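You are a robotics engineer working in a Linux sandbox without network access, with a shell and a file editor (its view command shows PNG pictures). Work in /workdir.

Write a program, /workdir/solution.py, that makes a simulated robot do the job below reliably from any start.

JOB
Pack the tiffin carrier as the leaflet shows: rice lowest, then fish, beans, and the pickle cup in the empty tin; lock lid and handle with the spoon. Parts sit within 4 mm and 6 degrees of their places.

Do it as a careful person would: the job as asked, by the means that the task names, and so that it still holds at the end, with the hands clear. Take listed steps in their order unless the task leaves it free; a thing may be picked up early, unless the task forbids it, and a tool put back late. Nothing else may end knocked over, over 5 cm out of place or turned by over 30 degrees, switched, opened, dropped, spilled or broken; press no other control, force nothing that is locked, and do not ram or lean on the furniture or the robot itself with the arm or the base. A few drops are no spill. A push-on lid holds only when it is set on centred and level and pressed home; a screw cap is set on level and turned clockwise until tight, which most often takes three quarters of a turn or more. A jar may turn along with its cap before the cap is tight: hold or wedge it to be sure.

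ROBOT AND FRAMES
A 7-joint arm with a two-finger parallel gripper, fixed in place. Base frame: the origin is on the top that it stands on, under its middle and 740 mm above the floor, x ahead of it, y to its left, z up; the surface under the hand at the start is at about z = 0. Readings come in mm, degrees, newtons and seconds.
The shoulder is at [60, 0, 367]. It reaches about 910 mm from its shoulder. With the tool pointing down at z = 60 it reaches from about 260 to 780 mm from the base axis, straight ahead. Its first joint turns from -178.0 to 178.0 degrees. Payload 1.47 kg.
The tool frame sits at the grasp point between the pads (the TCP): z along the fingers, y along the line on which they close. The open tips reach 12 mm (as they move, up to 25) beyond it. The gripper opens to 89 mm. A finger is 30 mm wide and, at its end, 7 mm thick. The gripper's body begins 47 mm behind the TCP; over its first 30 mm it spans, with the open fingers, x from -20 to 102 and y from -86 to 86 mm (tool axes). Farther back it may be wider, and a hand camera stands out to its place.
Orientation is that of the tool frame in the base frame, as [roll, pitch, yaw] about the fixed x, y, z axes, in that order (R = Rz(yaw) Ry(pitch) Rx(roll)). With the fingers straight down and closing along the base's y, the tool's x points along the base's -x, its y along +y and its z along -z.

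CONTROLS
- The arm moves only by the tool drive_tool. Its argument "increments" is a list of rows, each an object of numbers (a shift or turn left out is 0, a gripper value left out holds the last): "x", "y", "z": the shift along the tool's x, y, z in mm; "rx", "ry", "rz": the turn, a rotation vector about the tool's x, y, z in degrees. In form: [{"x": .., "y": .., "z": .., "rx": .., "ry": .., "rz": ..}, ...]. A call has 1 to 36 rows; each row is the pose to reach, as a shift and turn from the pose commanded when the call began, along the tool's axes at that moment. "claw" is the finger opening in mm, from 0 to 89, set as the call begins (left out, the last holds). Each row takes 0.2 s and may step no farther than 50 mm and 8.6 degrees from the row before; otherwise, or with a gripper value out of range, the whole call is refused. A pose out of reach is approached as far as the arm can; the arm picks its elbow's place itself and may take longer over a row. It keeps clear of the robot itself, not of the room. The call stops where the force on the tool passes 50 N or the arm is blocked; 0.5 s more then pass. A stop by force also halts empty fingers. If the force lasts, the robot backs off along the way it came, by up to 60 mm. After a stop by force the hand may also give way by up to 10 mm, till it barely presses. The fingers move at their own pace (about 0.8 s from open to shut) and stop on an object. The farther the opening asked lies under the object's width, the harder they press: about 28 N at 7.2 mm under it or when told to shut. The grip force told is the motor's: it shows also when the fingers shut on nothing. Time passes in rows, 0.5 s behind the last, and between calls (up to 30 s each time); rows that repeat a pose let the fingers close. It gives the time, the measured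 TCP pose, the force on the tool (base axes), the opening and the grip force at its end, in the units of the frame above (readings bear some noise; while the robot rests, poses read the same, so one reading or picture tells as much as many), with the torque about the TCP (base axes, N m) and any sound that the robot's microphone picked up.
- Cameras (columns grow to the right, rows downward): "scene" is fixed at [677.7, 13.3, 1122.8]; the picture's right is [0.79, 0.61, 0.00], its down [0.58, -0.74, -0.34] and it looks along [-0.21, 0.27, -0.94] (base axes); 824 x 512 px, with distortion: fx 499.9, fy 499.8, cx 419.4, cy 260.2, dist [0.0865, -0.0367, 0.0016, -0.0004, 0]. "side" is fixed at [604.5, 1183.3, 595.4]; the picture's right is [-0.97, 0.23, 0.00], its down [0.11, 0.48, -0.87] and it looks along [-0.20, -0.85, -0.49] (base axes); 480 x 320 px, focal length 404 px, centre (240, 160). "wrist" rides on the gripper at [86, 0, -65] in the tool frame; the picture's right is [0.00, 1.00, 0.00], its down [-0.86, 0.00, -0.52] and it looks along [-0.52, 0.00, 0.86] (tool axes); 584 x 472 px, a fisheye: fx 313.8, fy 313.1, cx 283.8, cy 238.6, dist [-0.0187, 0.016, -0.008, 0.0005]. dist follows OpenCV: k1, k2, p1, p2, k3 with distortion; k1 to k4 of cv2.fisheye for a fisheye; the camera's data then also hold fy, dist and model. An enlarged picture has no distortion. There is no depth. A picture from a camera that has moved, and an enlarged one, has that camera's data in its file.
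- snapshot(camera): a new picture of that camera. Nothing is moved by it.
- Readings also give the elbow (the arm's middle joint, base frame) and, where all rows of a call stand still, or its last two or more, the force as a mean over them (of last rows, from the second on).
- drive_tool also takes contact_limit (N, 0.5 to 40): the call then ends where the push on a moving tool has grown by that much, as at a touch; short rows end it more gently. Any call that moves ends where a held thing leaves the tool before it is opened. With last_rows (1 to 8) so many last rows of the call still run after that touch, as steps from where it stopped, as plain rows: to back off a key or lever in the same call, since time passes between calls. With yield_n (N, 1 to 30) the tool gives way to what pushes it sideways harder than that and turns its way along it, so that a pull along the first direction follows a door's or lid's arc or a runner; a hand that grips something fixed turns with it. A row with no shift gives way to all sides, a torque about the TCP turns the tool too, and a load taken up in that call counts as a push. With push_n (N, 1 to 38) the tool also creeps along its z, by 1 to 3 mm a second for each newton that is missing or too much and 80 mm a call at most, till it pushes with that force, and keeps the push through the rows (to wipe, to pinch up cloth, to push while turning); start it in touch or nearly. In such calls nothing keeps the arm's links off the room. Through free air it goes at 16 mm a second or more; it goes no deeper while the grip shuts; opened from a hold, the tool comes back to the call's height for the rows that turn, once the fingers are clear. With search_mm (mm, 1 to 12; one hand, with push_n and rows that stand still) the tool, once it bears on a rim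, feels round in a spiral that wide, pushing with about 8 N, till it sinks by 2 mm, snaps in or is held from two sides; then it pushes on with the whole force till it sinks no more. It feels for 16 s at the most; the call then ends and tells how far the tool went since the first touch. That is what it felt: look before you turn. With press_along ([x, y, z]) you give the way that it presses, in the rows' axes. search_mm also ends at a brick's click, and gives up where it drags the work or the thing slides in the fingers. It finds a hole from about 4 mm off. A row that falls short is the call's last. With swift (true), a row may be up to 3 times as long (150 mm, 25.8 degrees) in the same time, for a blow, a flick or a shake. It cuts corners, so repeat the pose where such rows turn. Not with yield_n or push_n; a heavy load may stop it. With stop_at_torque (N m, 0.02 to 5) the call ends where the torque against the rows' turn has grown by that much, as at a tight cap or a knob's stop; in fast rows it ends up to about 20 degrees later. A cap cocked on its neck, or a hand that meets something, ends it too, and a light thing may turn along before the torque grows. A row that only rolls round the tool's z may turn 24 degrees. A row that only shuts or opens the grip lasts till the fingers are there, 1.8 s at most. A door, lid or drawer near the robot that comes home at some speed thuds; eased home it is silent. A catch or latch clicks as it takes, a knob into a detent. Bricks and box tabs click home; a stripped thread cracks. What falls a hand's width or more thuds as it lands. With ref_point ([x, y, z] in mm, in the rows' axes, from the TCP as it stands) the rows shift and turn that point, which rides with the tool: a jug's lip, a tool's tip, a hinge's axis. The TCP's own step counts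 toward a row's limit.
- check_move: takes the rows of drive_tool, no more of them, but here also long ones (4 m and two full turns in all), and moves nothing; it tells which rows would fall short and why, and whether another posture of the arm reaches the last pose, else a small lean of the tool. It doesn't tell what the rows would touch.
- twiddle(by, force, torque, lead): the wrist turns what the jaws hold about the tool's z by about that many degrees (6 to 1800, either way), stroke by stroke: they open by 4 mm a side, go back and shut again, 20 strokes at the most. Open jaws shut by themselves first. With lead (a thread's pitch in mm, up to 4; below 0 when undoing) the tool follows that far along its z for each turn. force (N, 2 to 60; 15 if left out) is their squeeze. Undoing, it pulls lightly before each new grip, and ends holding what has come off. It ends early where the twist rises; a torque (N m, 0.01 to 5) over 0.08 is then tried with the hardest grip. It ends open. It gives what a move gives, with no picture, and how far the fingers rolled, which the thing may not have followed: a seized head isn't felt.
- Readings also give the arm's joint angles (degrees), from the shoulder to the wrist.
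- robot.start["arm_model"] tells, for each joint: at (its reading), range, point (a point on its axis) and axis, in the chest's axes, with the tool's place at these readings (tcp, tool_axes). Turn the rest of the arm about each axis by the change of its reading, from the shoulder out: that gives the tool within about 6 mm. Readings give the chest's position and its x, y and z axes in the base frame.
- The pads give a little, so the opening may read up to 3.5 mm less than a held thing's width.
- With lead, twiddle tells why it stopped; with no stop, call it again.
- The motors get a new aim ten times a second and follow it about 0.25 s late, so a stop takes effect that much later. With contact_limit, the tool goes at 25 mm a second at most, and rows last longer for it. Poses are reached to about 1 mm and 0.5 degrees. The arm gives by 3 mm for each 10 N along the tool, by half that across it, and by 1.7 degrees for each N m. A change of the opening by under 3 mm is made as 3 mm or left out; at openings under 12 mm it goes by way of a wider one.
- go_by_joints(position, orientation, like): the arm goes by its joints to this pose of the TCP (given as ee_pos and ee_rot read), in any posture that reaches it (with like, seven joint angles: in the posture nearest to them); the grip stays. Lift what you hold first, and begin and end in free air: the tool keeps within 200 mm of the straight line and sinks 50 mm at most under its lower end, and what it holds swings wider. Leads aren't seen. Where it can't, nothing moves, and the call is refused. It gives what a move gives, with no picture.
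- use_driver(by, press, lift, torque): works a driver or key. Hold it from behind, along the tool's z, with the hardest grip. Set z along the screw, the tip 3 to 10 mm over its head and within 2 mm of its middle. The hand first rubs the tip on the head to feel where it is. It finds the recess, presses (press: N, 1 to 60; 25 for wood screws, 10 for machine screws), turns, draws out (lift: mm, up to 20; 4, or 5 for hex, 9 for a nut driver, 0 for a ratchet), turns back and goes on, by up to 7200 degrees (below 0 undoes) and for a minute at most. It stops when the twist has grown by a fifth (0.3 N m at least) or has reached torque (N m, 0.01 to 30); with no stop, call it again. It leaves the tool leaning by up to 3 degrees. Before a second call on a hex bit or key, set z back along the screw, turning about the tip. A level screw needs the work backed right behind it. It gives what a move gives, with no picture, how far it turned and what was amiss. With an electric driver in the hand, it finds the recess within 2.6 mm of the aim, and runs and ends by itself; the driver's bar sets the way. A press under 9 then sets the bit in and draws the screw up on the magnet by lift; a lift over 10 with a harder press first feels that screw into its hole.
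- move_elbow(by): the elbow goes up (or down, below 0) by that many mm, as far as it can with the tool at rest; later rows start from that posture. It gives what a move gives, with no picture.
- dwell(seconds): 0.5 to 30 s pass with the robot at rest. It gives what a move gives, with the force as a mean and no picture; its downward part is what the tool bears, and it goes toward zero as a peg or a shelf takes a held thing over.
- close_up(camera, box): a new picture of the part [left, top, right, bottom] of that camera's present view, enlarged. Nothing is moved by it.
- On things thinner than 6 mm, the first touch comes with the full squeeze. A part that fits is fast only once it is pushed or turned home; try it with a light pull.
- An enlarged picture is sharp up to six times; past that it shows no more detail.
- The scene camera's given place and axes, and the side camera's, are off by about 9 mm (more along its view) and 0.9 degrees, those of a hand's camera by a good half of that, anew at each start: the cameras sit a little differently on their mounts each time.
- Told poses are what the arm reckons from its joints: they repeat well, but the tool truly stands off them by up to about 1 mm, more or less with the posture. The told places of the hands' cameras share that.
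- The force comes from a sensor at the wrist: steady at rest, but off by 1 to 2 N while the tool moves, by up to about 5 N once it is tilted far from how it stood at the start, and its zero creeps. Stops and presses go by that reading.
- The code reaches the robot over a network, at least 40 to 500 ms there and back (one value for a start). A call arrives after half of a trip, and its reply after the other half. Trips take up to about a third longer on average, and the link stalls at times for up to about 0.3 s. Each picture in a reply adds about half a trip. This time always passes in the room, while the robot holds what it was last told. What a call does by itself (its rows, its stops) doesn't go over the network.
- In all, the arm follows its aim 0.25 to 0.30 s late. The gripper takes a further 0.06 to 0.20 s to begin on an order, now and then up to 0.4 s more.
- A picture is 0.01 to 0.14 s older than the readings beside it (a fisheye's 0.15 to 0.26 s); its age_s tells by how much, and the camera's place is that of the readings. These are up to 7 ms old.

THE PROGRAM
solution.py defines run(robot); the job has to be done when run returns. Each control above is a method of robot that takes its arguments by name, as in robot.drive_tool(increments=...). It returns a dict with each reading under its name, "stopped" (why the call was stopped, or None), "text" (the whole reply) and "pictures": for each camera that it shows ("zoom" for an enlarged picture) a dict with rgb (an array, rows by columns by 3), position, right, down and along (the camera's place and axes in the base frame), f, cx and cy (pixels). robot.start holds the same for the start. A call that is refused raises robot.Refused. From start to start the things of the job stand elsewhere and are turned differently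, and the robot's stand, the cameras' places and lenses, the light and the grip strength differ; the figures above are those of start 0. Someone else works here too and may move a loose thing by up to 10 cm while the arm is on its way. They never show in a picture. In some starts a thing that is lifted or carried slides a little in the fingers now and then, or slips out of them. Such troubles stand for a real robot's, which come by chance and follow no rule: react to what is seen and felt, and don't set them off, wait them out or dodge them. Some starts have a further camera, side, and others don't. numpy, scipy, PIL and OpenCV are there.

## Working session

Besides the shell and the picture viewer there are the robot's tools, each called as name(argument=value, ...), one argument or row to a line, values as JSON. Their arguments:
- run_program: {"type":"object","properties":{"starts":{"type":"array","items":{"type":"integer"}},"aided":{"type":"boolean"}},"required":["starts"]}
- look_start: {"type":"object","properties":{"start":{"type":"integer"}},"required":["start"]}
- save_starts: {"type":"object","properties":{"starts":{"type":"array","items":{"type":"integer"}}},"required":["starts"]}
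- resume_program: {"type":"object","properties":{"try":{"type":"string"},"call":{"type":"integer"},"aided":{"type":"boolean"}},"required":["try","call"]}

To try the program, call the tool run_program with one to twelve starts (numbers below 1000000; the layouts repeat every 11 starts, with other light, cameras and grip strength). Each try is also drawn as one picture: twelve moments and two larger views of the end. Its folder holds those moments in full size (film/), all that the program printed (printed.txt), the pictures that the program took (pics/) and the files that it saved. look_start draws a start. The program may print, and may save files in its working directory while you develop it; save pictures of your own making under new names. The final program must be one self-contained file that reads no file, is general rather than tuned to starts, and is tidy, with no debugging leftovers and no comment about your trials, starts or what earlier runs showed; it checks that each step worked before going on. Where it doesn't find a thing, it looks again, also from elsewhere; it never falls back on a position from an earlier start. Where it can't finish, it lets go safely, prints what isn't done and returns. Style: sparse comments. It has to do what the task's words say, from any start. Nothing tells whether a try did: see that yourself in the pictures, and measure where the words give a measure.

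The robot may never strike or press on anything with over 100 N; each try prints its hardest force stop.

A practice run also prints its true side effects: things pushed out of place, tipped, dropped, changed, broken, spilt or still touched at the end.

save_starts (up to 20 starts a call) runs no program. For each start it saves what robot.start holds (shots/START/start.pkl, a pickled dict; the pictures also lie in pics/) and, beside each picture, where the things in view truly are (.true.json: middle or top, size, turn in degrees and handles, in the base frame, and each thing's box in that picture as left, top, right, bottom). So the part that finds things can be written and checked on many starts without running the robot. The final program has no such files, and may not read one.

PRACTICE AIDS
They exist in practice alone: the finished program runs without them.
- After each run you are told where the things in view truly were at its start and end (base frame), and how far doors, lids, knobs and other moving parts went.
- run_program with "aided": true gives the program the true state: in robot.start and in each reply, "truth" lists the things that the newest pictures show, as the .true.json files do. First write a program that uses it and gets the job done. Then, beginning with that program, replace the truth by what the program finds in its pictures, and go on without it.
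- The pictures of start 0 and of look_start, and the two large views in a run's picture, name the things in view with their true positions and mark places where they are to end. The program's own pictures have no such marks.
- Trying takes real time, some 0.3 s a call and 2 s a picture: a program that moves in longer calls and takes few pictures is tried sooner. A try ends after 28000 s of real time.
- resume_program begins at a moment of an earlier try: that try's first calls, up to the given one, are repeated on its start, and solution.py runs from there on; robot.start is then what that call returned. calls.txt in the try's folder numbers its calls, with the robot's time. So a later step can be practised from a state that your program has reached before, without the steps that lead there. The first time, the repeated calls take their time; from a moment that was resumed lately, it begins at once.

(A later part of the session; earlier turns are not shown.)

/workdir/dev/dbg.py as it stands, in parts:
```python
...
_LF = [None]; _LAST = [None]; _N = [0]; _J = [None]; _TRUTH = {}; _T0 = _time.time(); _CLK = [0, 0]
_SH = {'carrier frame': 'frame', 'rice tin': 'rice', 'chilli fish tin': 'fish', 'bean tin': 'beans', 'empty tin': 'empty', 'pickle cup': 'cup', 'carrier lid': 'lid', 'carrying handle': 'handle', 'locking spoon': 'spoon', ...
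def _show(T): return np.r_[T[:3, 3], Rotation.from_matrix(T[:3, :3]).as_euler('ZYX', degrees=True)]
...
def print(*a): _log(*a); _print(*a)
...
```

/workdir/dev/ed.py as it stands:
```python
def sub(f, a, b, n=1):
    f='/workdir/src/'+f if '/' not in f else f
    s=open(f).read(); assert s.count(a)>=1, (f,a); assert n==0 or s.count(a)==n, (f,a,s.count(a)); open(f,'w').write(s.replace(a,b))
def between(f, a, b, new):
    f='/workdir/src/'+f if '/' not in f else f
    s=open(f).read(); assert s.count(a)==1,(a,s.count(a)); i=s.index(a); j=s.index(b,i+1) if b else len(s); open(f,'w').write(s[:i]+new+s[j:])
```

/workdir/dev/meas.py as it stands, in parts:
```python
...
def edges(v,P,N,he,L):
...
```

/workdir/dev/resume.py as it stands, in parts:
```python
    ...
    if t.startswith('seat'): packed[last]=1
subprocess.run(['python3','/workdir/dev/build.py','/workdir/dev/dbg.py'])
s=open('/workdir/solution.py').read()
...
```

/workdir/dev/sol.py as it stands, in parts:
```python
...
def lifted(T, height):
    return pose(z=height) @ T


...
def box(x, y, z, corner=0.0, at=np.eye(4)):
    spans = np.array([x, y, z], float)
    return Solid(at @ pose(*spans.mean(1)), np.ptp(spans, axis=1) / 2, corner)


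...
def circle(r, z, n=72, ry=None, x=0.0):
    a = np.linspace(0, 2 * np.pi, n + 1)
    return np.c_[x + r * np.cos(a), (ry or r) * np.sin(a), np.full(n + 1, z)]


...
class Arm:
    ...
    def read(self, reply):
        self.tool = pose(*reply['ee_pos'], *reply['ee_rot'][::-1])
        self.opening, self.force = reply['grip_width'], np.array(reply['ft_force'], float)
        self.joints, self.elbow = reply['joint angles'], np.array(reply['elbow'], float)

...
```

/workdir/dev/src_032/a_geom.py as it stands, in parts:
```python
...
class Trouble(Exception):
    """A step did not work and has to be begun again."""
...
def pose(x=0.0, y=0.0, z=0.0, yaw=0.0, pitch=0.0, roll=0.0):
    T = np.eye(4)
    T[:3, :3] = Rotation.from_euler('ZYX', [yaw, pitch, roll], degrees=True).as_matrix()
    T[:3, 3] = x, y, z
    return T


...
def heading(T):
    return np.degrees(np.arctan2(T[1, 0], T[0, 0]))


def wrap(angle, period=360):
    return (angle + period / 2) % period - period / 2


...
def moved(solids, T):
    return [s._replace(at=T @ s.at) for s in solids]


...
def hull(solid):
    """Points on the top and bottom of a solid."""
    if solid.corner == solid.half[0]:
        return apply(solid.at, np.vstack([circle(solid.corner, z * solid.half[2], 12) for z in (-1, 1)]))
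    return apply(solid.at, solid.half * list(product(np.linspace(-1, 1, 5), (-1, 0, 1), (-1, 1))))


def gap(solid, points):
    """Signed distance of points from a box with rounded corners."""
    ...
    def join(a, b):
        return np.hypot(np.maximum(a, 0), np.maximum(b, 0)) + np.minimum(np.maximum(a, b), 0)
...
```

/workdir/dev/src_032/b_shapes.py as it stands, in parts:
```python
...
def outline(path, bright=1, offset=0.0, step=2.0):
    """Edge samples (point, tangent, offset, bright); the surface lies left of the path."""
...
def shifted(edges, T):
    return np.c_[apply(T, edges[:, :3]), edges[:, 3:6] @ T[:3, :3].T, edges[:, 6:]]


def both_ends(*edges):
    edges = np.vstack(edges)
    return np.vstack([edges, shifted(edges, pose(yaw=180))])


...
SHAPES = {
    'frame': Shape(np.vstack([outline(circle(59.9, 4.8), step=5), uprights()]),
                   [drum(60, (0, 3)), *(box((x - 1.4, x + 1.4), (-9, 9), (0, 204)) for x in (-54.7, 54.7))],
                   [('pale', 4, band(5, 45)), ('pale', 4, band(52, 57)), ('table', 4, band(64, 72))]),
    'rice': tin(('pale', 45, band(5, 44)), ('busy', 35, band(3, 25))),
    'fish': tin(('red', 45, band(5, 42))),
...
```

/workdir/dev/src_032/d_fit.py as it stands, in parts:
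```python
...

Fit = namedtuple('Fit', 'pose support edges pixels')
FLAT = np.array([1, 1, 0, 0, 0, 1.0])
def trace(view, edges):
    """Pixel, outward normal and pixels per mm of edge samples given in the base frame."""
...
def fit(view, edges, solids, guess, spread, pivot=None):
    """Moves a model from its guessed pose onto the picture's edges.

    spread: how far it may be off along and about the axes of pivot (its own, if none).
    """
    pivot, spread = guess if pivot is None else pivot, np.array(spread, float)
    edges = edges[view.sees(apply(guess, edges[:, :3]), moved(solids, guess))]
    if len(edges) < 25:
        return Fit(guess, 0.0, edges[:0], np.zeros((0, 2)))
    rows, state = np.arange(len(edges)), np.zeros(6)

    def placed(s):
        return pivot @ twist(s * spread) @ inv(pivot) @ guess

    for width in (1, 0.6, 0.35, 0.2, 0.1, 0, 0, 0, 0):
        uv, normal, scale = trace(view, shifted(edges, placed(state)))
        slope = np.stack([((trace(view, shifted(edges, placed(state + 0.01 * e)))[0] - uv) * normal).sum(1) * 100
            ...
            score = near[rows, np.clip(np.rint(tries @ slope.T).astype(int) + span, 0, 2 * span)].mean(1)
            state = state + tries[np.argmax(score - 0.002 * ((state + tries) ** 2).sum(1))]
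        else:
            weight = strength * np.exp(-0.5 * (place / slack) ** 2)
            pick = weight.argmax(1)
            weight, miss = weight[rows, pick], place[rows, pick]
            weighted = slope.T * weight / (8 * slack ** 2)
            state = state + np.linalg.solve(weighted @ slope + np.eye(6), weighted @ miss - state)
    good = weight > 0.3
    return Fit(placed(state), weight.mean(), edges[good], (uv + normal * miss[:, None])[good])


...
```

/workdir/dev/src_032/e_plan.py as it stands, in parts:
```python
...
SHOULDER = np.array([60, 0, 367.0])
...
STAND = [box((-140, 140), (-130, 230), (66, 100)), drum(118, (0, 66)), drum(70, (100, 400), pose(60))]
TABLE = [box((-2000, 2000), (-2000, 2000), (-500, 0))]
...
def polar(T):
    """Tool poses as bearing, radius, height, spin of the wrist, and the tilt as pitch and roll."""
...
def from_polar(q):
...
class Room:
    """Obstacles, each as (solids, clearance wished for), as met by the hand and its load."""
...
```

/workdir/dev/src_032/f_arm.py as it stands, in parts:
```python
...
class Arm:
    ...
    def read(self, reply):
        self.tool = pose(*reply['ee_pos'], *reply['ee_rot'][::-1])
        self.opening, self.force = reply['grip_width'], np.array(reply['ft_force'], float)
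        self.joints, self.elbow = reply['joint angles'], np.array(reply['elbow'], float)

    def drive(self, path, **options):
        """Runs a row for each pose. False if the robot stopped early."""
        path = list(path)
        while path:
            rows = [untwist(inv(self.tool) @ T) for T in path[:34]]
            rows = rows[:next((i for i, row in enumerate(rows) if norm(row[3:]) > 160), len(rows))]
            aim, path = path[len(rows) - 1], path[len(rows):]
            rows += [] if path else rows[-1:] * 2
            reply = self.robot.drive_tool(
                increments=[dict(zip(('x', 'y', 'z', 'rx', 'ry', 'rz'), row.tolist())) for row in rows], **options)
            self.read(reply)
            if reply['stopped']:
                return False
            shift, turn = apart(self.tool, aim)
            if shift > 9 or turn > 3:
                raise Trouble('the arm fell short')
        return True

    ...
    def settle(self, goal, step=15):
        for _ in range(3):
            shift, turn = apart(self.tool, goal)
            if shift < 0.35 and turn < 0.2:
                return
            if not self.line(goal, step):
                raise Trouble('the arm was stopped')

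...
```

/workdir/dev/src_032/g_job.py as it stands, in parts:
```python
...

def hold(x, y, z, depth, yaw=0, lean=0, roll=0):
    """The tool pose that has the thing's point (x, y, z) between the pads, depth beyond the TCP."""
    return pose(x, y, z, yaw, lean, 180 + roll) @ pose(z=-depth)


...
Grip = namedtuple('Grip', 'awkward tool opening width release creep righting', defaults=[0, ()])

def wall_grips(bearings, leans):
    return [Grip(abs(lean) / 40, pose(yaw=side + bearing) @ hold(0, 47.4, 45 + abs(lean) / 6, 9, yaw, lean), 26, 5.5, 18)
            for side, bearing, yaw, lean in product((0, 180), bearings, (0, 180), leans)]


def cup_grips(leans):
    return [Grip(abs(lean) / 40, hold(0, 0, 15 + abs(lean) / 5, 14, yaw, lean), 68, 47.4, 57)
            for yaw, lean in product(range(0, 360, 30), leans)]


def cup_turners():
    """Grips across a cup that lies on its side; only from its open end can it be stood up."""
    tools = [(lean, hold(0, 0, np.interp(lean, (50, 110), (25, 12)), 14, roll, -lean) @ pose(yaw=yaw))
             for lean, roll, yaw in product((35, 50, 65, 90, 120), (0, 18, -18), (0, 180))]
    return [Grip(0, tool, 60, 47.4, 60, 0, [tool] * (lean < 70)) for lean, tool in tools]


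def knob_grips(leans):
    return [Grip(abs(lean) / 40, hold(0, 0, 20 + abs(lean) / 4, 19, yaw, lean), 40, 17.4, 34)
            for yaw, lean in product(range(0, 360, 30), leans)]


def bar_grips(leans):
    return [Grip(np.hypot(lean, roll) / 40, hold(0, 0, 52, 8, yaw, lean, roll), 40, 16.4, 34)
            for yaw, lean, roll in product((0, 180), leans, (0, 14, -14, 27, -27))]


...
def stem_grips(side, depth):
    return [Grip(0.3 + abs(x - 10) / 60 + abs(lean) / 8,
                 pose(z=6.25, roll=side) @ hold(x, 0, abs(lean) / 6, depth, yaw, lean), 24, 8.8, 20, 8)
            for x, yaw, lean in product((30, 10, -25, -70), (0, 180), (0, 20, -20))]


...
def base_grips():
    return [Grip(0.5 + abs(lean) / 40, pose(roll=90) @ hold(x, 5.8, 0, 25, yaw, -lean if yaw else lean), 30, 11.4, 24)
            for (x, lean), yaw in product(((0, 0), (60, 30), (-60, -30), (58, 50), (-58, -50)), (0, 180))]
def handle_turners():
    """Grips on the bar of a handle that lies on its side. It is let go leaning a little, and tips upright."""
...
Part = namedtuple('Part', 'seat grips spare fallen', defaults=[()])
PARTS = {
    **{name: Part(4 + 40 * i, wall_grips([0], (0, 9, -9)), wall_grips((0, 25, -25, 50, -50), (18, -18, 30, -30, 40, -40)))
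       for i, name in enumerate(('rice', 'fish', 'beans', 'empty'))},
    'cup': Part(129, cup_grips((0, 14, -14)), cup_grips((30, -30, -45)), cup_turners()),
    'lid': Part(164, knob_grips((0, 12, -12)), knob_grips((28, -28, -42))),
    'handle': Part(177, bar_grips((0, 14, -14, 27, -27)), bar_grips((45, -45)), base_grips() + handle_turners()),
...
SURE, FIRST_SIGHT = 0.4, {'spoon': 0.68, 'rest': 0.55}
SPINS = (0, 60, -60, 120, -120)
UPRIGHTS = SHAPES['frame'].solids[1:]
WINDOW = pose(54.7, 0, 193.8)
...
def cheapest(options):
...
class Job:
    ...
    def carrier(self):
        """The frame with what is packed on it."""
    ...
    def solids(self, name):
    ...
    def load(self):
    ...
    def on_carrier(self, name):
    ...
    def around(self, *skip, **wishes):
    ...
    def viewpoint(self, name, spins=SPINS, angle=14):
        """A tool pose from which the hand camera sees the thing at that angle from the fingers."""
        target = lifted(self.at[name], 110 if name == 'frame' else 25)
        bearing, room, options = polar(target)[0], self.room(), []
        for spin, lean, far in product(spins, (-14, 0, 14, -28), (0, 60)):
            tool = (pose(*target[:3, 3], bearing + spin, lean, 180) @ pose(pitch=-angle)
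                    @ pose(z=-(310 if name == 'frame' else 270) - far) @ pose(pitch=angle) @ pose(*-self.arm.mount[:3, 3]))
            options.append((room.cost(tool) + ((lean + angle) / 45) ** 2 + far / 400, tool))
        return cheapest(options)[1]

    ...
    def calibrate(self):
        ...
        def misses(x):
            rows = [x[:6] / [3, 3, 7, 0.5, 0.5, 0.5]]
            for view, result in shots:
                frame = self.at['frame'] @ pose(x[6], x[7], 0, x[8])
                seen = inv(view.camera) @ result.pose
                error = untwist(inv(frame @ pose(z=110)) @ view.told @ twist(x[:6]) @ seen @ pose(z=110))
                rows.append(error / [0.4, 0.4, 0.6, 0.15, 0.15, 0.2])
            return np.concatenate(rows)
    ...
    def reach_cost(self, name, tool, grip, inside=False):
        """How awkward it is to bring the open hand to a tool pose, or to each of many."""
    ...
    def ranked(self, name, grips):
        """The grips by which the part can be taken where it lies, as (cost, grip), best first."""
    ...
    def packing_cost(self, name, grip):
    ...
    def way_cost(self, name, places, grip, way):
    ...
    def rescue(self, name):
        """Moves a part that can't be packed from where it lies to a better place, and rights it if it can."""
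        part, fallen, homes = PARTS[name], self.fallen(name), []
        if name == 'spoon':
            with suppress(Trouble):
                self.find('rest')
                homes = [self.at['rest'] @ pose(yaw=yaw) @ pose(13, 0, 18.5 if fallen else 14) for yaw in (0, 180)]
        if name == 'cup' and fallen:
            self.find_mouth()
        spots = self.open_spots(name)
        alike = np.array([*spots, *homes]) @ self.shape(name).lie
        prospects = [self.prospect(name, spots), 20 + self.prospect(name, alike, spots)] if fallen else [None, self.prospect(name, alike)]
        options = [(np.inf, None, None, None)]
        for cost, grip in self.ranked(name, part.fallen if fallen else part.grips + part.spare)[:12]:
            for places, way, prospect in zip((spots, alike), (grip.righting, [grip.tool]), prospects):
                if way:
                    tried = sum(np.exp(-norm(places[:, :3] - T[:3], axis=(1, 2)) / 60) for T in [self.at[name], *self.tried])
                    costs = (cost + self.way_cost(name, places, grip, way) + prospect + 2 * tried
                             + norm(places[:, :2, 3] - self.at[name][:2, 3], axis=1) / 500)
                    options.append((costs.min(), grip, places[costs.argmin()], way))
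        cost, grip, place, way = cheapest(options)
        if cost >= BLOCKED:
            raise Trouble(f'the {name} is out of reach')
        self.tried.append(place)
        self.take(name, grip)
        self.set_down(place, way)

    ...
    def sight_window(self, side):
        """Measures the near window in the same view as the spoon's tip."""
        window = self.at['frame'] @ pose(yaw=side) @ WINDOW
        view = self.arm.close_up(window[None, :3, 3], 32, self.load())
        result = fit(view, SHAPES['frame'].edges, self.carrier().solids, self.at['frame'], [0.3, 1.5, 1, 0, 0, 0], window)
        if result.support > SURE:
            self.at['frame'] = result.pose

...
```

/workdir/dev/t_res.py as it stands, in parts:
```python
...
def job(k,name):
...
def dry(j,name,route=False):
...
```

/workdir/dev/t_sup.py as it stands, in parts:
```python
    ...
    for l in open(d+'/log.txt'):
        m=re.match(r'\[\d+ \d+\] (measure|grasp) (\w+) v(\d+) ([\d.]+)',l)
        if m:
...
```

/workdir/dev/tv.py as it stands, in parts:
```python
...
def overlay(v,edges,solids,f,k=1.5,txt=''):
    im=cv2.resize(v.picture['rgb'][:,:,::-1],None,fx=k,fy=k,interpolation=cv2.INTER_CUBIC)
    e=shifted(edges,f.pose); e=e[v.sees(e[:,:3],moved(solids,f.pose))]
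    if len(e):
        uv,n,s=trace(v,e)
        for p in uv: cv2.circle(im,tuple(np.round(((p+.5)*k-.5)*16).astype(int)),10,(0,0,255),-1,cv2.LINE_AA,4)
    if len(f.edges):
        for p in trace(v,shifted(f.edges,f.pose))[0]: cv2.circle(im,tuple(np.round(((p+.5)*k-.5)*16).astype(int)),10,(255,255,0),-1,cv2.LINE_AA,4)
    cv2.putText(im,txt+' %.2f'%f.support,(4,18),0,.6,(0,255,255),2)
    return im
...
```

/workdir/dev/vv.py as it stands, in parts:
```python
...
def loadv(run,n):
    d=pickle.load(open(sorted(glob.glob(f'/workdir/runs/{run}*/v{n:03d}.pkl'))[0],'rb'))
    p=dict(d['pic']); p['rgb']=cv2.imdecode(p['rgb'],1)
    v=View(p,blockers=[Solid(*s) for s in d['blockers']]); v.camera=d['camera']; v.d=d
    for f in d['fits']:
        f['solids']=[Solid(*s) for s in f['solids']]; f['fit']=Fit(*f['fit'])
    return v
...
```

```bash
cd /workdir/dev; cat lay.py; echo ------; cat t_pre.py; echo ------; cat t_res.py; echo -----; cat t_l4.py
```

```text
import pickle,json,numpy as np,glob
def truth(s):
    out={}
    for f in glob.glob(f'/workdir/shots/{s}/pics/*.true.json'):
        t=json.load(open(f)); t=t if isinstance(t,list) else t.get('things',t)
        for x in t: out[x['name']]=x
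    return out
SH={'carrier frame':'frame','rice tin':'rice','chilli fish tin':'fish','bean tin':'beans','empty tin':'empty','pickle cup':'cup','carrier lid':'lid','carrying handle':'handle','locking spoon':'spoon','leaflet':'leaflet','spoon rest':'rest'}
def layout(k):
    out={}
    for s in range(k%11,51,11):
        for n,x in truth(s).items():
            if n in SH: out[SH[n]]=np.array(x['centre'][:2]+[x['yaw']],float)
    return out
if __name__=='__main__':
    w=lambda a:(a+180)%360-180
    for k in range(11):
        L=layout(k); o=[]
        for n in 'frame rice fish beans empty cup lid handle spoon leaflet'.split():
            if n not in L: o.append(n+' ?'); continue
            x,y,a=L[n]; az=np.degrees(np.arctan2(y,x-60)); o.append('%s %d/%d/%d'%(n[:3],np.hypot(x-60,y),az,w(a-az)))
        print(k,' | '.join(o))
    P=[pickle.load(open(f'shots/{s}/start.pkl','rb')) for s in range(51)]
    p=np.array([d['ee_pos'] for d in P]); print(p.min(0),p.max(0)); print(np.hypot(p[:,0]-60,p[:,1]).min(),np.hypot(p[:,0]-60,p[:,1]).max())
    q=np.array([d['joint angles'] for d in P]); print(q.min(0),q.max(0)); print({tuple(np.round(np.abs(d['ee_rot']))) for d in P})
    print(sum('side' in d['pictures'] for d in P))
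    c=np.array([d['pictures']['scene']['position'] for d in P]); print(c.min(0),c.max(0))
    c=np.array([d['pictures']['scene']['along'] for d in P]); print(c.min(0),c.max(0))
    print(np.array([[d['pictures']['wrist'][k] for k in('f','cx','cy')] for d in P]).std(0), {d['pictures']['wrist']['rgb'].shape for d in P},{d['pictures']['scene']['rgb'].shape for d in P},{d['pictures']['scene'].get('model') for d in P},{d['pictures']['wrist'].get('model') for d in P})
    print(np.array([d['pictures']['wrist']['f'] for d in P]))
    from scipy.spatial.transform import Rotation as Rot
    c=np.array([Rot.from_euler('xyz',d['ee_rot'],degrees=True).as_matrix().T@(np.array(d['pictures']['wrist']['position'])-d['ee_pos']) for d in P]); print(c.min(0),c.max(0))
    c=np.array([Rot.from_euler('xyz',d['ee_rot'],degrees=True).as_matrix().T@(np.array(d['pictures']['wrist']['along'])) for d in P]); print(c.min(0),c.max(0))
------
from vv import *
S=SHAPES['frame']
for s in range(11):
    run='015_start%d/'%s
    for n in range(1,30):
        try: v=loadv(run[:-1]+'/../'+run[:-1],n) if 0 else None
        except: pass
        d=pickle.load(open(f'/workdir/runs/{run}v{n:03d}.pkl','rb')) if glob.glob(f'/workdir/runs/{run}v{n:03d}.pkl') else None
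        if d and d['fits']: break
    v=loadv(run[:-1],n); g=v.d['fits'][0]['guess']
    o=[]
    for z in (0,):
        t=time.time(); r=fit_any_turn(v,S.edges,S.solids,g); o.append('%s %.2f'%(show(r.pose)[:4],r.support))
        r=fit_best(v,S,[lifted(r.pose,z) for z in (0,-6,6,-12,12,-18,18)],[3,3,3,0.3,0.3,2],pose(z=110)); o.append('%s %.2f'%(show(r.pose)[:4],r.support))
    print(s,n,*o,v.d['truth']['frame'])
------
from tv import *
import sol
class Rb:
    def __init__(s,k): s.start=pickle.load(open(f'/workdir/shots/{k}/start.pkl','rb'))
def job(k,name):
    L=layout(k); j=Job(Rb(k))
    j.at={n:pose(*v[:2],14.2*(n=='spoon'),v[2]) for n,v in L.items()}
    for n in PARTS:
        if n==name: break
        j.packed[n]=pose(z=PARTS[n].seat); del j.at[n]
    return j
def dry(j,name,route=False):
    steps=[]
    def take(n,g): j.grip=g; j.g0=j.at[n]@g.tool
    def sd(place,way):
        q0,q1=polar(j.g0),polar(place@way[0]); j.at[name]=place
        steps.append('%s[r%d s%d p%d/%d > r%d s%d p%d/%d z%d]'%('R' if way is j.grip.righting else 'M',q0[1],*q0[3:],q1[1],*q1[3:],place[2,3]))
    j.take=take; j.set_down=sd; j.find=lambda n:None; j.find_mouth=lambda:None
    for _ in range(6):
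        o=[(c+j.packing_cost(name,g),g) for c,g in j.ranked(name,PARTS[name].grips)[:12]]
        if o and not j.fallen(name) and cheapest(o)[0]<BLOCKED: return True,steps
        try: j.rescue(name)
        except Trouble as e: return False,steps+[str(e)]
    return False,steps
if __name__=='__main__':
    mode=sys.argv[1]; rng=np.random.default_rng(1); ok=n=0; t=time.time(); ns=[]
    for it in range(int(sys.argv[2])):
        k=it%11
        name={'move':list(PARTS)[rng.integers(7)]}.get(mode,mode.rstrip('F'))
        j=job(k,name); size=45 if name=='cup' else 62
        for _ in range(200):
            a=rng.uniform(0,6.283)
            if mode=='move': T=pose(*(j.at[name][:2,3]+rng.uniform(60,100)*np.array([np.cos(a),np.sin(a)])),0,heading(j.at[name]))
            else:
                T=pose(*(j.at['frame'][:2,3]+rng.uniform(70,220)*np.array([np.cos(a),np.sin(a)])),0,rng.uniform(0,360))
                T=T@(FALLEN[name].lie if mode.endswith('F') else pose(z=-2.2,pitch=-1.7) if name=='spoon' else np.eye(4))
            pts=np.vstack([hull(s) for s in moved(SHAPES[name].solids,T)])
            if min(gap(s,pts).min() for ss,_ in j.around(name) for s in ss)>2 and brink(j.sides,T[:3,3])<0.8: break
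        j.at[name]=T; good,steps=dry(j,name); ok+=good; n+=1; ns.append(len(steps))
        if not good or len(sys.argv)>3 and steps: print(k,name,T[:2,3].round(),'r',polar(T)[1].round(),'df',norm(T[:2,3]-j.at['frame'][:2,3]).round(),good,*steps)
    print(mode,ok,'/',n,np.bincount(ns),'%.0fs'%(time.time()-t))
-----
from tv import *
class Rb:
    def __init__(s,k): s.start=pickle.load(open(f'/workdir/shots/{k}/start.pkl','rb'))
L=layout(4); j=Job(Rb(4)); j.at={n:pose(*L[n][:2],0,L[n][2]) for n in('frame','leaflet')}
g=PARTS['spoon'].grips[0]; room=Room(j.around('frame')+[(moved(UPRIGHTS,j.at['frame']),15)],42)
for side in(0,180):
  for p in(0,15,22,28):
    T=np.array([j.at['frame']@threaded(side,p,d)@g for d in(-22,0,35,70,133.4)]); c=room.clearance(T)
    print(side,p,polar(T[0]).round(),c.min(0).round(),c[:,3].round(),c[:,5].round())
```

```bash
cd /workdir/dev; cd ..; python3 dev/lay.py | head -11
```

```text
0 fra 385/41/-79 | ric 496/0/58 | fis 694/51/172 | bea 237/20/44 | emp 523/66/-125 | cup 353/10/-33 | lid 236/-29/108 | han 741/74/-32 | spo 512/26/53 | lea 481/89/-2
1 fra 382/-2/-38 | ric 380/-32/178 | fis 624/5/14 | bea 227/-29/78 | emp 498/18/-84 | cup 392/-48/-19 | lid 325/-73/-57 | han 688/26/155 | spo 506/-11/64 | lea 474/41/3
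2 fra 386/20/-84 | ric 360/-17/49 | fis 723/17/51 | bea 195/22/24 | emp 585/26/-154 | cup 399/-53/-89 | lid 259/-49/64 | han 721/33/21 | spo 498/-1/39 | lea 560/55/-4
3 fra 386/15/25 | ric 334/-13/-87 | fis 701/23/-174 | bea 184/17/30 | emp 502/25/-65 | cup 403/-44/-175 | lid 192/-51/142 | han 639/39/-120 | spo 557/0/42 | lea 499/59/-17
4 fra 492/-29/169 | ric 217/-55/-163 | fis 831/-39/-91 | bea 361/-14/154 | emp 677/-32/-169 | cup 402/-42/161 | lid 214/23/-67 | han 631/-46/66 | spo 439/-58/4 | lea 734/-8/-26
5 fra 393/41/-152 | ric 397/8/-172 | fis 601/49/154 | bea 226/19/-112 | emp 508/67/98 | cup 455/-11/178 | lid 220/-35/127 | han 753/59/-128 | spo 500/31/51 | lea 479/95/-7
6 fra 413/8/-32 | ric 400/-30/-89 | fis 614/12/62 | bea 225/-11/63 | emp 551/26/5 | cup 370/-65/-175 | lid 193/-68/123 | han 739/25/-38 | spo 497/-7/62 | lea 384/58/3
7 fra 355/59/120 | ric 421/1/124 | fis 601/51/-17 | bea 185/38/16 | emp 525/68/67 | cup 345/-27/-5 | lid 221/-31/109 | han 742/77/-59 | spo 379/38/38 | lea 477/94/0
8 fra 447/-19/-44 | ric 401/-59/-150 | fis 631/-28/-152 | bea 285/-38/48 | emp 611/-11/-3 | cup 411/-84/75 | lid 308/-90/87 | han 801/-21/176 | spo 621/-41/29 | lea 568/9/3
9 fra 384/6/-41 | ric 345/-36/3 | fis 615/7/-158 | bea 236/-8/-119 | emp 533/18/20 | cup 451/-57/143 | lid 352/-72/156 | han 731/13/104 | spo 468/-9/51 | lea 425/50/-6
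10 fra 353/28/-103 | ric 461/-2/-155 | fis 600/44/-139 | bea 233/4/85 | emp 460/51/42 | cup 509/-16/109 | lid 266/-38/130 | han 709/53/-63 | spo 523/26/67 | lea 376/76/14
```

```bash
cd /workdir/dev; cat > t_lay.py <<'EOF'
from t_res import *
rng=np.random.default_rng(int(sys.argv[1])); bad=0; N=int(sys.argv[2]); res=0
def clear(j,name,T,m):
    pts=np.vstack([hull(s) for s in moved(SHAPES[name].solids,T)])
    return min(gap(s,pts).min() for ss,_ in j.around(name,*(['spoon'] if name=='rest' else [])) for s in ss)>m
for it in range(N):
    k=it%11; j=job(k,'rice')
    for name in ['frame','leaflet','rice','fish','beans','empty','cup','lid','handle','rest']:
        for _ in range(100):
            d=rng.uniform(-45,45,2)
            T=pose(*(j.at[name][:2,3]+d),0,heading(j.at[name])+rng.uniform(-10,10) if name in('leaflet','rest') else rng.uniform(0,360))
            if clear(j,name,T,25) and polar(T)[1]<850: j.at[name]=T; break
    j.at['spoon']=j.at['rest']@pose(yaw=180*rng.integers(2))@pose(12,0,14.2)
    out=[]
    for name in PARTS:
        p=polar(j.at[name]); T0=j.at[name]; good,steps=dry(j,name)
        if steps or not good: out.append('%s r%d b%d yaw%d %s %s'%(name,p[1],p[0],wrap(heading(T0)-p[0]),good,' '.join(steps))); res+=1
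        bad+=not good
        j.packed[name]=pose(z=PARTS[name].seat); del j.at[name]
    p=polar(j.at['frame'])
    if out: print(k,'frame r%d yaw%d'%(p[1],wrap(heading(j.at['frame'])-p[0],180)),*out,sep=' | ')
print('bad',bad,'rescues',res,'of',N)
EOF
export OMP_NUM_THREADS=1 OPENBLAS_NUM_THREADS=1; (time python3 t_lay.py 1 110 > /tmp/l1.txt) 2>&1 | grep real & python3 t_lay.py 2 110 > /tmp/l2.txt; wait; grep -h -E "False|bad" /tmp/l1.txt /tmp/l2.txt | cut -c1-260; cat /tmp/l1.txt /tmp/l2.txt | grep -o -E "(rice|fish|beans|empty|cup|lid|handle|spoon) r" | sort | uniq -c
```

```text
real	1m12.027s
8 | frame r436 yaw62 | handle r832 b-19 yaw76 False the handle is out of reach
bad 1 rescues 21 of 110
4 | frame r518 yaw-56 | fish r848 b-39 yaw-69 False the fish is out of reach
4 | frame r480 yaw70 | fish r849 b-37 yaw-56 False the fish is out of reach
8 | frame r479 yaw84 | handle r846 b-22 yaw-121 False the handle is out of reach | spoon r663 b-43 yaw36 True M[r671 s35 p0/0 > r635 s-141 p0/0 z14]
bad 3 rescues 31 of 110
     15 beans r
     24 fish r
      2 handle r
      1 rice r
     10 spoon r
```

```bash
cd /workdir/dev; grep -h -o -E "^[0-9]+ |spoon r.*" /tmp/l1.txt /tmp/l2.txt | grep -B1 spoon | grep -v '^--' | paste - - | cut -c1-200; grep -h -o -E "beans r.*" /tmp/l1.txt /tmp/l2.txt | cut -c1-100 | head -8
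```

```text
1 	spoon r474 b-12 yaw73 True M[r467 s76 p0/0 > r505 s5 p0/0 z-2] M[r539 s4 p0/0 > r465 s-102 p0/0 z14]
7 	spoon r379 b42 yaw43 True M[r386 s42 p0/0 > r354 s-132 p0/0 z14]
8 	spoon r675 b-42 yaw28 True M[r684 s28 p0/0 > r645 s-149 p0/0 z14]
6 	spoon r450 b-7 yaw69 True M[r454 s68 p0/0 > r439 s-106 p0/0 z14]
1 	spoon r481 b-12 yaw61 True M[r486 s60 p0/0 > r465 s-114 p0/0 z13]
8 	spoon r669 b-43 yaw38 True M[r677 s37 p0/0 > r642 s-139 p0/0 z14]
6 	spoon r455 b-9 yaw68 True M[r459 s66 p0/0 > r443 s-107 p0/0 z14]
7 	spoon r393 b36 yaw43 True M[r400 s42 p0/0 > r368 s-133 p0/0 z14]
1 	spoon r482 b-8 yaw-127 True M[r476 s-126 p0/0 > r505 s49 p0/0 z14]
8 	spoon r663 b-43 yaw36 True M[r671 s35 p0/0 > r635 s-141 p0/0 z14]
beans r165 b6 yaw66 True M[r210 s71 p18/0 > r292 s4 p18/0 z0]
beans r153 b21 yaw173 True M[r176 s33 p18/0 > r278 s24 p18/0 z0]
beans r235 b-3 yaw-83 True M[r205 s36 p18/0 > r308 s-23 p18/0 z0]
beans r164 b21 yaw-65 True M[r184 s-29 p18/0 > r224 s47 p18/0 z0]
beans r156 b8 yaw-68 True M[r179 s-33 p18/0 > r367 s-22 p18/0 z0]
beans r164 b10 yaw-72 True M[r190 s-35 p18/0 > r301 s21 p18/0 z0]
beans r159 b25 yaw-143 True M[r177 s26 p18/0 > r242 s-19 p18/0 z0]
beans r161 b10 yaw-82 True M[r204 s-64 p18/0 > r311 s-28 p18/0 z0]
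```

```bash
cd /workdir; cat dev/build.py; awk 'length>120{print FILENAME": "FNR": "length": "$0}' src/*.py
```

```text
import glob,sys
s='\n'.join(open(f).read().rstrip('\n')+'\n' for f in sorted(glob.glob('/workdir/src/*.py')))
s=s.replace('\n\n# -----','\n\n\n# -----').replace('\n\n\n\n','\n\n\n').replace('\n\n\n\n','\n\n\n')
open('/workdir/dev/sol.py','w').write(s)
if len(sys.argv)>1:
    if sys.argv[1]!='final': s+='\n\n'+open(sys.argv[1]).read()
    open('/workdir/solution.py','w').write(s)
src/b_shapes.py: 48: 123:     bar = both_ends(shifted(outline(circle(7.2, 0, 24), 0), pose(31, pitch=90)), outline([(-28, 8.5, 0), (28, 8.5, 0)], 0))
src/b_shapes.py: 108: 123:                   [box((-62.5, 62.5), (-20, 20), (0, 4)), *(box((x - 5, x + 5), (-20, 20), (0, 19.5)) for x in (-55, 55))],
src/e_plan.py: 34: 121:     These tell how far it is from stretched, folded, leaning back, and from a wrist bent up so that the elbow swings out.
src/e_plan.py: 66: 121:     T[:, :3, 3] = np.c_[SHOULDER[0] + radius * np.cos(np.radians(bearing)), radius * np.sin(np.radians(bearing)), height]
src/g_job.py: 15: 121:     return [Grip(abs(lean) / 40, pose(yaw=side + bearing) @ hold(0, 47.4, 45 + abs(lean) / 6, 9, yaw, lean), 26, 5.5, 18)
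src/g_job.py: 78: 122:     **{name: Part(4 + 40 * i, wall_grips([0], (0, 9, -9)), wall_grips((0, 25, -25, 50, -50), (18, -18, 30, -30, 40, -40)))
src/g_job.py: 142: 128:         return [(STAND, 25)] + [(self.solids(name), wishes.get(name, 25)) for name in self.at if name not in (*skip, self.held)]
src/g_job.py: 145: 122:         return Room(self.around(frame=80) + [(TABLE, 18 if self.held else 90)], self.arm.opening, self.load(), self.sides)
src/g_job.py: 200: 123:                     @ pose(z=-(310 if name == 'frame' else 270) - far) @ pose(pitch=angle) @ pose(*-self.arm.mount[:3, 3]))
src/g_job.py: 314: 123:         options = [(self.reach_cost(name, self.at[name] @ grip.tool, grip, self.on_carrier(name)), grip) for grip in grips]
src/g_job.py: 368: 122:         points = from_polar([(b, r, 10, 0, 0, 0) for b, r in product(range(-100, 101, 5), range(260, 640, 30))])[:, :3, 3]
src/g_job.py: 370: 122:         free = np.min([gap(s, points + [0, 0, z]) for solids, _ in self.around(name) for s in solids for z in (0, 70)], 0)
src/g_job.py: 379: 124:         return np.array([pose(x, y, -2.5 * (name == 'spoon'), yaw) for (x, y, _), yaw in product(spots, range(0, 360, 20))])
src/g_job.py: 389: 130:             ends = [(grip, self.way_cost(name, spots, grip, grip.righting).min()) for grip in PARTS[name].fallen if grip.righting]
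src/g_job.py: 414: 138:         prospects = [self.prospect(name, spots), 20 + self.prospect(name, alike, spots)] if fallen else [None, self.prospect(name, alike)]
src/g_job.py: 419: 125:                     tried = sum(np.exp(-norm(places[:, :3] - T[:3], axis=(1, 2)) / 60) for T in [self.at[name], *self.tried])
src/g_job.py: 571: 122:         result = fit(view, SHAPES['frame'].edges, self.carrier().solids, self.at['frame'], [0.3, 1.5, 1, 0, 0, 0], window)
src/g_job.py: 620: 128:             options = [(cost + self.packing_cost(name, grip), grip) for cost, grip in self.ranked(name, PARTS[name].grips)[:12]]
```

```bash
cd /workdir/dev; python3 - <<'EOF'
from ed import *
sub('b_shapes.py','''    bar = both_ends(shifted(outline(circle(7.2, 0, 24), 0), pose(31, pitch=90)), outline([(-28, 8.5, 0), (28, 8.5, 0)], 0))
''','''    end = shifted(outline(circle(7.2, 0, 24), 0), pose(31, pitch=90))
    bar = both_ends(end, outline([(-28, 8.5, 0), (28, 8.5, 0)], 0))
''')
sub('b_shapes.py','''                  [box((-62.5, 62.5), (-20, 20), (0, 4)), *(box((x - 5, x + 5), (-20, 20), (0, 19.5)) for x in (-55, 55))],
''','''                  [box((-62.5, 62.5), (-20, 20), (0, 4)),
                   *(box((x - 5, x + 5), (-20, 20), (0, 19.5)) for x in (-55, 55))],
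''')
sub('e_plan.py','''    These tell how far it is from stretched, folded, leaning back, and from a wrist bent up so that the elbow swings out.
''','''    These tell how far it is from stretched, folded, leaning back, and from a wrist bend that swings the elbow out.
''')
sub('e_plan.py','''    T[:, :3, 3] = np.c_[SHOULDER[0] + radius * np.cos(np.radians(bearing)), radius * np.sin(np.radians(bearing)), height]
''','''    bearing = np.radians(bearing)
    T[:, :3, 3] = np.c_[SHOULDER[0] + radius * np.cos(bearing), radius * np.sin(bearing), height]
''')
sub('g_job.py','''    return [Grip(abs(lean) / 40, pose(yaw=side + bearing) @ hold(0, 47.4, 45 + abs(lean) / 6, 9, yaw, lean), 26, 5.5, 18)
            for side, bearing, yaw, lean in product((0, 180), bearings, (0, 180), leans)]''','''    return [Grip(abs(lean) / 40, pose(yaw=side + turn) @ hold(0, 47.4, 45 + abs(lean) / 6, 9, yaw, lean), 26, 5.5, 18)
            for side, turn, yaw, lean in product((0, 180), turns, (0, 180), leans)]''')
sub('g_job.py','def wall_grips(bearings, leans):','def wall_grips(turns, leans):')
sub('g_job.py','''def bar_grips(leans):
    return [Grip(np.hypot(lean, roll) / 40, hold(0, 0, 52, 8, yaw, lean, roll), 40, 16.4, 34)
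            for yaw, lean, roll in product((0, 180), leans, (0, 14, -14, 27, -27))]''','''def bar_grips(leans, rolls):
    return [Grip(np.hypot(lean, roll) / 40, hold(0, 0, 52, 8, yaw, lean, roll), 40, 16.4, 34)
            for yaw, lean, roll in product((0, 180), leans, rolls)]''')
sub('g_job.py','''    **{name: Part(4 + 40 * i, wall_grips([0], (0, 9, -9)), wall_grips((0, 25, -25, 50, -50), (18, -18, 30, -30, 40, -40)))
       for i, name in enumerate(('rice', 'fish', 'beans', 'empty'))},
    'cup': Part(129, cup_grips((0, 14, -14)), cup_grips((30, -30, -45)), cup_turners()),
    'lid': Part(164, knob_grips((0, 12, -12)), knob_grips((28, -28, -42))),
    'handle': Part(177, bar_grips((0, 14, -14, 27, -27)), bar_grips((45, -45)), base_grips() + handle_turners()),
''','''    **{name: Part(4 + 40 * i, wall_grips([0], either(0, 9)), wall_grips(either(0, 25, 50), either(18, 30, 40)))
       for i, name in enumerate(('rice', 'fish', 'beans', 'empty'))},
    'cup': Part(129, cup_grips(either(0, 14)), cup_grips((30, -30, -45)), cup_turners()),
    'lid': Part(164, knob_grips(either(0, 12)), knob_grips((28, -28, -42))),
    'handle': Part(177, bar_grips(either(0, 14, 27), either(0, 14, 27)),
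                   bar_grips(either(45), either(0, 14, 27)) + bar_grips(either(0, 20), either(42)),
                   base_grips() + handle_turners()),
''')
sub('g_job.py','''def hold(x, y''','''def either(*angles):
    return list(dict.fromkeys(sign * angle for angle in angles for sign in (1, -1)))


def hold(x, y''')
sub('g_job.py','product((35, 50, 65, 90, 120), (0, 18, -18), (0, 180))','product((35, 50, 65, 90, 120), either(0, 18), (0, 180))')
sub('g_job.py','product((30, 10, -25, -70), (0, 180), (0, 20, -20))','product((30, 10, -25, -70), (0, 180), either(0, 20))')
sub('g_job.py','SPINS = (0, 60, -60, 120, -120)','SPINS = either(0, 60, 120)')
sub('g_job.py','''        return [(STAND, 25)] + [(self.solids(name), wishes.get(name, 25)) for name in self.at if name not in (*skip, self.held)]
''','''        names = [name for name in self.at if name not in (*skip, self.held)]
        return [(STAND, 25)] + [(self.solids(name), wishes.get(name, 25)) for name in names]
''')
sub('g_job.py','''        return Room(self.around(frame=80) + [(TABLE, 18 if self.held else 90)], self.arm.opening, self.load(), self.sides)
''','''        obstacles = self.around(frame=80) + [(TABLE, 18 if self.held else 90)]
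        return Room(obstacles, self.arm.opening, self.load(), self.sides)
''')
sub('g_job.py','''        target = lifted(self.at[name], 110 if name == 'frame' else 25)
''','''        height, distance = (110, 310) if name == 'frame' else (25, 270)
        target = lifted(self.at[name], height)
''')
sub('g_job.py','''@ pose(z=-(310 if name == 'frame' else 270) - far) @''','''@ pose(z=-distance - far) @''')
sub('g_job.py','''        options = [(self.reach_cost(name, self.at[name] @ grip.tool, grip, self.on_carrier(name)), grip) for grip in grips]
''','''        inside = self.on_carrier(name)
        options = [(self.reach_cost(name, self.at[name] @ grip.tool, grip, inside), grip) for grip in grips]
''')
sub('g_job.py','''        points = from_polar([(b, r, 10, 0, 0, 0) for b, r in product(range(-100, 101, 5), range(260, 640, 30))])[:, :3, 3]
''','''        grid = product(range(-100, 101, 5), range(260, 640, 30))
        points = from_polar([(bearing, radius, 10, 0, 0, 0) for bearing, radius in grid])[:, :3, 3]
''')
sub('g_job.py','''        free = np.min([gap(s, points + [0, 0, z]) for solids, _ in self.around(name) for s in solids for z in (0, 70)], 0)
''','''        others = [s for solids, _ in self.around(name) for s in solids]
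        free = np.min([gap(s, points + [0, 0, z]) for s, z in product(others, (0, 70))], 0)
''')
sub('g_job.py','''        return np.array([pose(x, y, -2.5 * (name == 'spoon'), yaw) for (x, y, _), yaw in product(spots, range(0, 360, 20))])
''','''        z = -2.5 if name == 'spoon' else 0
        return np.array([pose(x, y, z, yaw) for (x, y, _), yaw in product(spots, range(0, 360, 20))])
''')
sub('g_job.py','''            ends = [(grip, self.way_cost(name, spots, grip, grip.righting).min()) for grip in PARTS[name].fallen if grip.righting]
''','''            ends = [(grip, self.way_cost(name, spots, grip, grip.righting).min())
                    for grip in PARTS[name].fallen if grip.righting]
''')
between('g_job.py',"        prospects = [self.prospect(name, spots), 20","        cost, grip, place, way = cheapest(options)",'''        if fallen:
            prospects = self.prospect(name, spots), 20 + self.prospect(name, alike, spots)
        else:
            prospects = None, self.prospect(name, alike)
        options, been = [(np.inf, None, None, None)], [self.at[name], *self.tried]
        for cost, grip in self.ranked(name, part.fallen if fallen else part.grips + part.spare)[:12]:
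            for places, way, prospect in zip((spots, alike), (grip.righting, [grip.tool]), prospects):
                if way:
                    repeat = sum(np.exp(-norm(places[:, :3] - T[:3], axis=(1, 2)) / 60) for T in been)
                    costs = (cost + self.way_cost(name, places, grip, way) + prospect + 2 * repeat
                             + norm(places[:, :2, 3] - self.at[name][:2, 3], axis=1) / 500)
                    options.append((costs.min(), grip, places[costs.argmin()], way))
''')
sub('g_job.py','''        window = self.at['frame'] @ pose(yaw=side) @ WINDOW
''','''        frame = self.at['frame']
        window = frame @ pose(yaw=side) @ WINDOW
''')
sub('g_job.py',"self.carrier().solids, self.at['frame'], [0.3, 1.5","self.carrier().solids, frame, [0.3, 1.5")
sub('g_job.py','''            options = [(cost + self.packing_cost(name, grip), grip) for cost, grip in self.ranked(name, PARTS[name].grips)[:12]]
''','''            options = [(cost + self.packing_cost(name, grip), grip)
                       for cost, grip in self.ranked(name, PARTS[name].grips)[:12]]
''')
EOF
cd ..; awk 'length>120{print FILENAME": "FNR": "length": "$0}' src/*.py; python3 dev/build.py; cd dev; export OMP_NUM_THREADS=1;  python3 t_lay.py 2 110 | grep -E "False|bad" | cut -c1-200; python3 - <<'EOF'
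import ast,collections,re
s=open('/workdir/dev/sol.py').read(); t=ast.parse(s)
words=collections.Counter(re.findall(r'[A-Za-z_]\w*',s))
for n in ast.walk(t):
    if isinstance(n,(ast.FunctionDef,ast.ClassDef)) and words[n.name]<2: print('unused def',n.name)
    if isinstance(n,ast.Name) and isinstance(n.ctx,ast.Store) and words[n.id]<2: print('unused',n.id)
    if isinstance(n,ast.Attribute) and isinstance(n.ctx,ast.Store) and words[n.attr]<2: print('unused attr',n.attr)
    if isinstance(n,ast.alias) and words[n.asname or n.name]<2: print('unused import',n.name)
    if isinstance(n,ast.FunctionDef):
        loads={x.id for x in ast.walk(n) if isinstance(x,ast.Name) and isinstance(x.ctx,ast.Load)}
        for a in n.args.args:
            if a.arg not in loads and a.arg!='self': print('unused arg',n.name,a.arg)
        for x in ast.walk(n):
            if isinstance(x,ast.Name) and isinstance(x.ctx,ast.Store) and x.id not in loads and x.id!='_': print('unused local',n.name,x.id)
print({k:words[k] for k in('pixels','edges')})
EOF
```

```text
4 | frame r518 yaw-56 | fish r848 b-39 yaw-69 False the fish is out of reach
4 | frame r480 yaw70 | fish r849 b-37 yaw-56 False the fish is out of reach
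8 | frame r479 yaw84 | handle r846 b-22 yaw-121 False the handle is out of reach | spoon r663 b-43 yaw36 True M[r671 s35 p0/0 > r635 s-141 p0/0 z14]
bad 3 rescues 31 of 110
unused def run
{'pixels': 2, 'edges': 63}
```

```bash
cd /workdir/dev; python3 - <<'EOF'
from ed import *
import re
sub('d_fit.py',"Fit = namedtuple('Fit', 'pose support edges pixels')","Fit = namedtuple('Fit', 'pose support')")
sub('d_fit.py',"return Fit(guess, 0.0, edges[:0], np.zeros((0, 2)))","return Fit(guess, 0.0)")
sub('d_fit.py','''    good = weight > 0.3
    return Fit(placed(state), weight.mean(), edges[good], (uv + normal * miss[:, None])[good])''','''    return Fit(placed(state), weight.mean())''')
sub('f_arm.py','''        self.joints, self.elbow = reply['joint angles'], np.array(reply['elbow'], float)
''','''        self.joints, self.elbow = reply['joint angles'], np.array(reply['elbow'], float)
        self.stopped = reply.get('stopped')
''')
sub('f_arm.py',"            if reply['stopped']:\n","            if self.stopped:\n")
sub('f_arm.py',"raise Trouble('the arm was stopped')","raise Trouble(self.stopped)",2)
sub('g_job.py',"raise Trouble('the arm was stopped')","raise Trouble(arm.stopped)")
for f in ('b_shapes.py','g_job.py'):
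    p='/workdir/src/'+f; s=open(p).read()
    for a,b in (('rice','rice tin'),('fish','fish tin'),('beans','bean tin'),('empty','empty tin')): s=s.replace("'%s'"%a,"'%s'"%b)
    open(p,'w').write(s)
sub('/workdir/dev/dbg.py',"'rice tin': 'rice', 'chilli fish tin': 'fish', 'bean tin': 'beans', 'empty tin': 'empty', ","'chilli fish tin': 'fish tin', ")
sub('/workdir/dev/lay.py',"'rice tin':'rice','chilli fish tin':'fish','bean tin':'beans','empty tin':'empty'","'rice tin':'rice tin','chilli fish tin':'fish tin','bean tin':'bean tin','empty tin':'empty tin'")
sub('/workdir/dev/vv.py',"Fit(*f['fit'])","Fit(*f['fit'][:2])")
sub('/workdir/dev/tv.py','''    if len(f.edges):
        for p in trace(v,shifted(f.edges,f.pose))[0]: cv2.circle(im,tuple(np.round(((p+.5)*k-.5)*16).astype(int)),10,(255,255,0),-1,cv2.LINE_AA,4)
''','')
sub('/workdir/dev/t_lay.py',"'rice','fish','beans','empty'","'rice tin','fish tin','bean tin','empty tin'")
sub('/workdir/dev/t_lay.py',"job(k,'rice')","job(k,'rice tin')")
sub('/workdir/dev/t_sup.py',r"(measure|grasp) (\w+) v",r"(measure|grasp) (\w+)(?: tin)? v")
EOF
cd ..; python3 dev/build.py dev/dbg.py;  awk 'length>120{print FILENAME": "FNR": "length": "$0}' src/*.py; grep -n " tin'" src/*.py; cd dev; python3 t_lay.py 3 11 | tail -3
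```

```text
src/b_shapes.py:89:    'rice tin': tin(('pale', 45, band(5, 44)), ('busy', 35, band(3, 25))),
src/b_shapes.py:90:    'fish tin': tin(('red', 45, band(5, 42))),
src/b_shapes.py:91:    'bean tin': tin(('green', 45, band(5, 42))),
src/b_shapes.py:92:    'empty tin': tin(('pale', 45, band(28, 46)), ('plain', 35, band(2, 20))),
src/g_job.py:83:       for i, name in enumerate(('rice tin', 'fish tin', 'bean tin', 'empty tin'))},
4 | frame r485 yaw-82 | fish tin r812 b-38 yaw-113 True M[r795 s13 p-29/0 > r305 s-112 p-30/0 z0]
6 | frame r402 yaw-20 | spoon r480 b-9 yaw70 True M[r483 s69 p0/0 > r470 s-105 p0/0 z14]
bad 0 rescues 4 of 11
```

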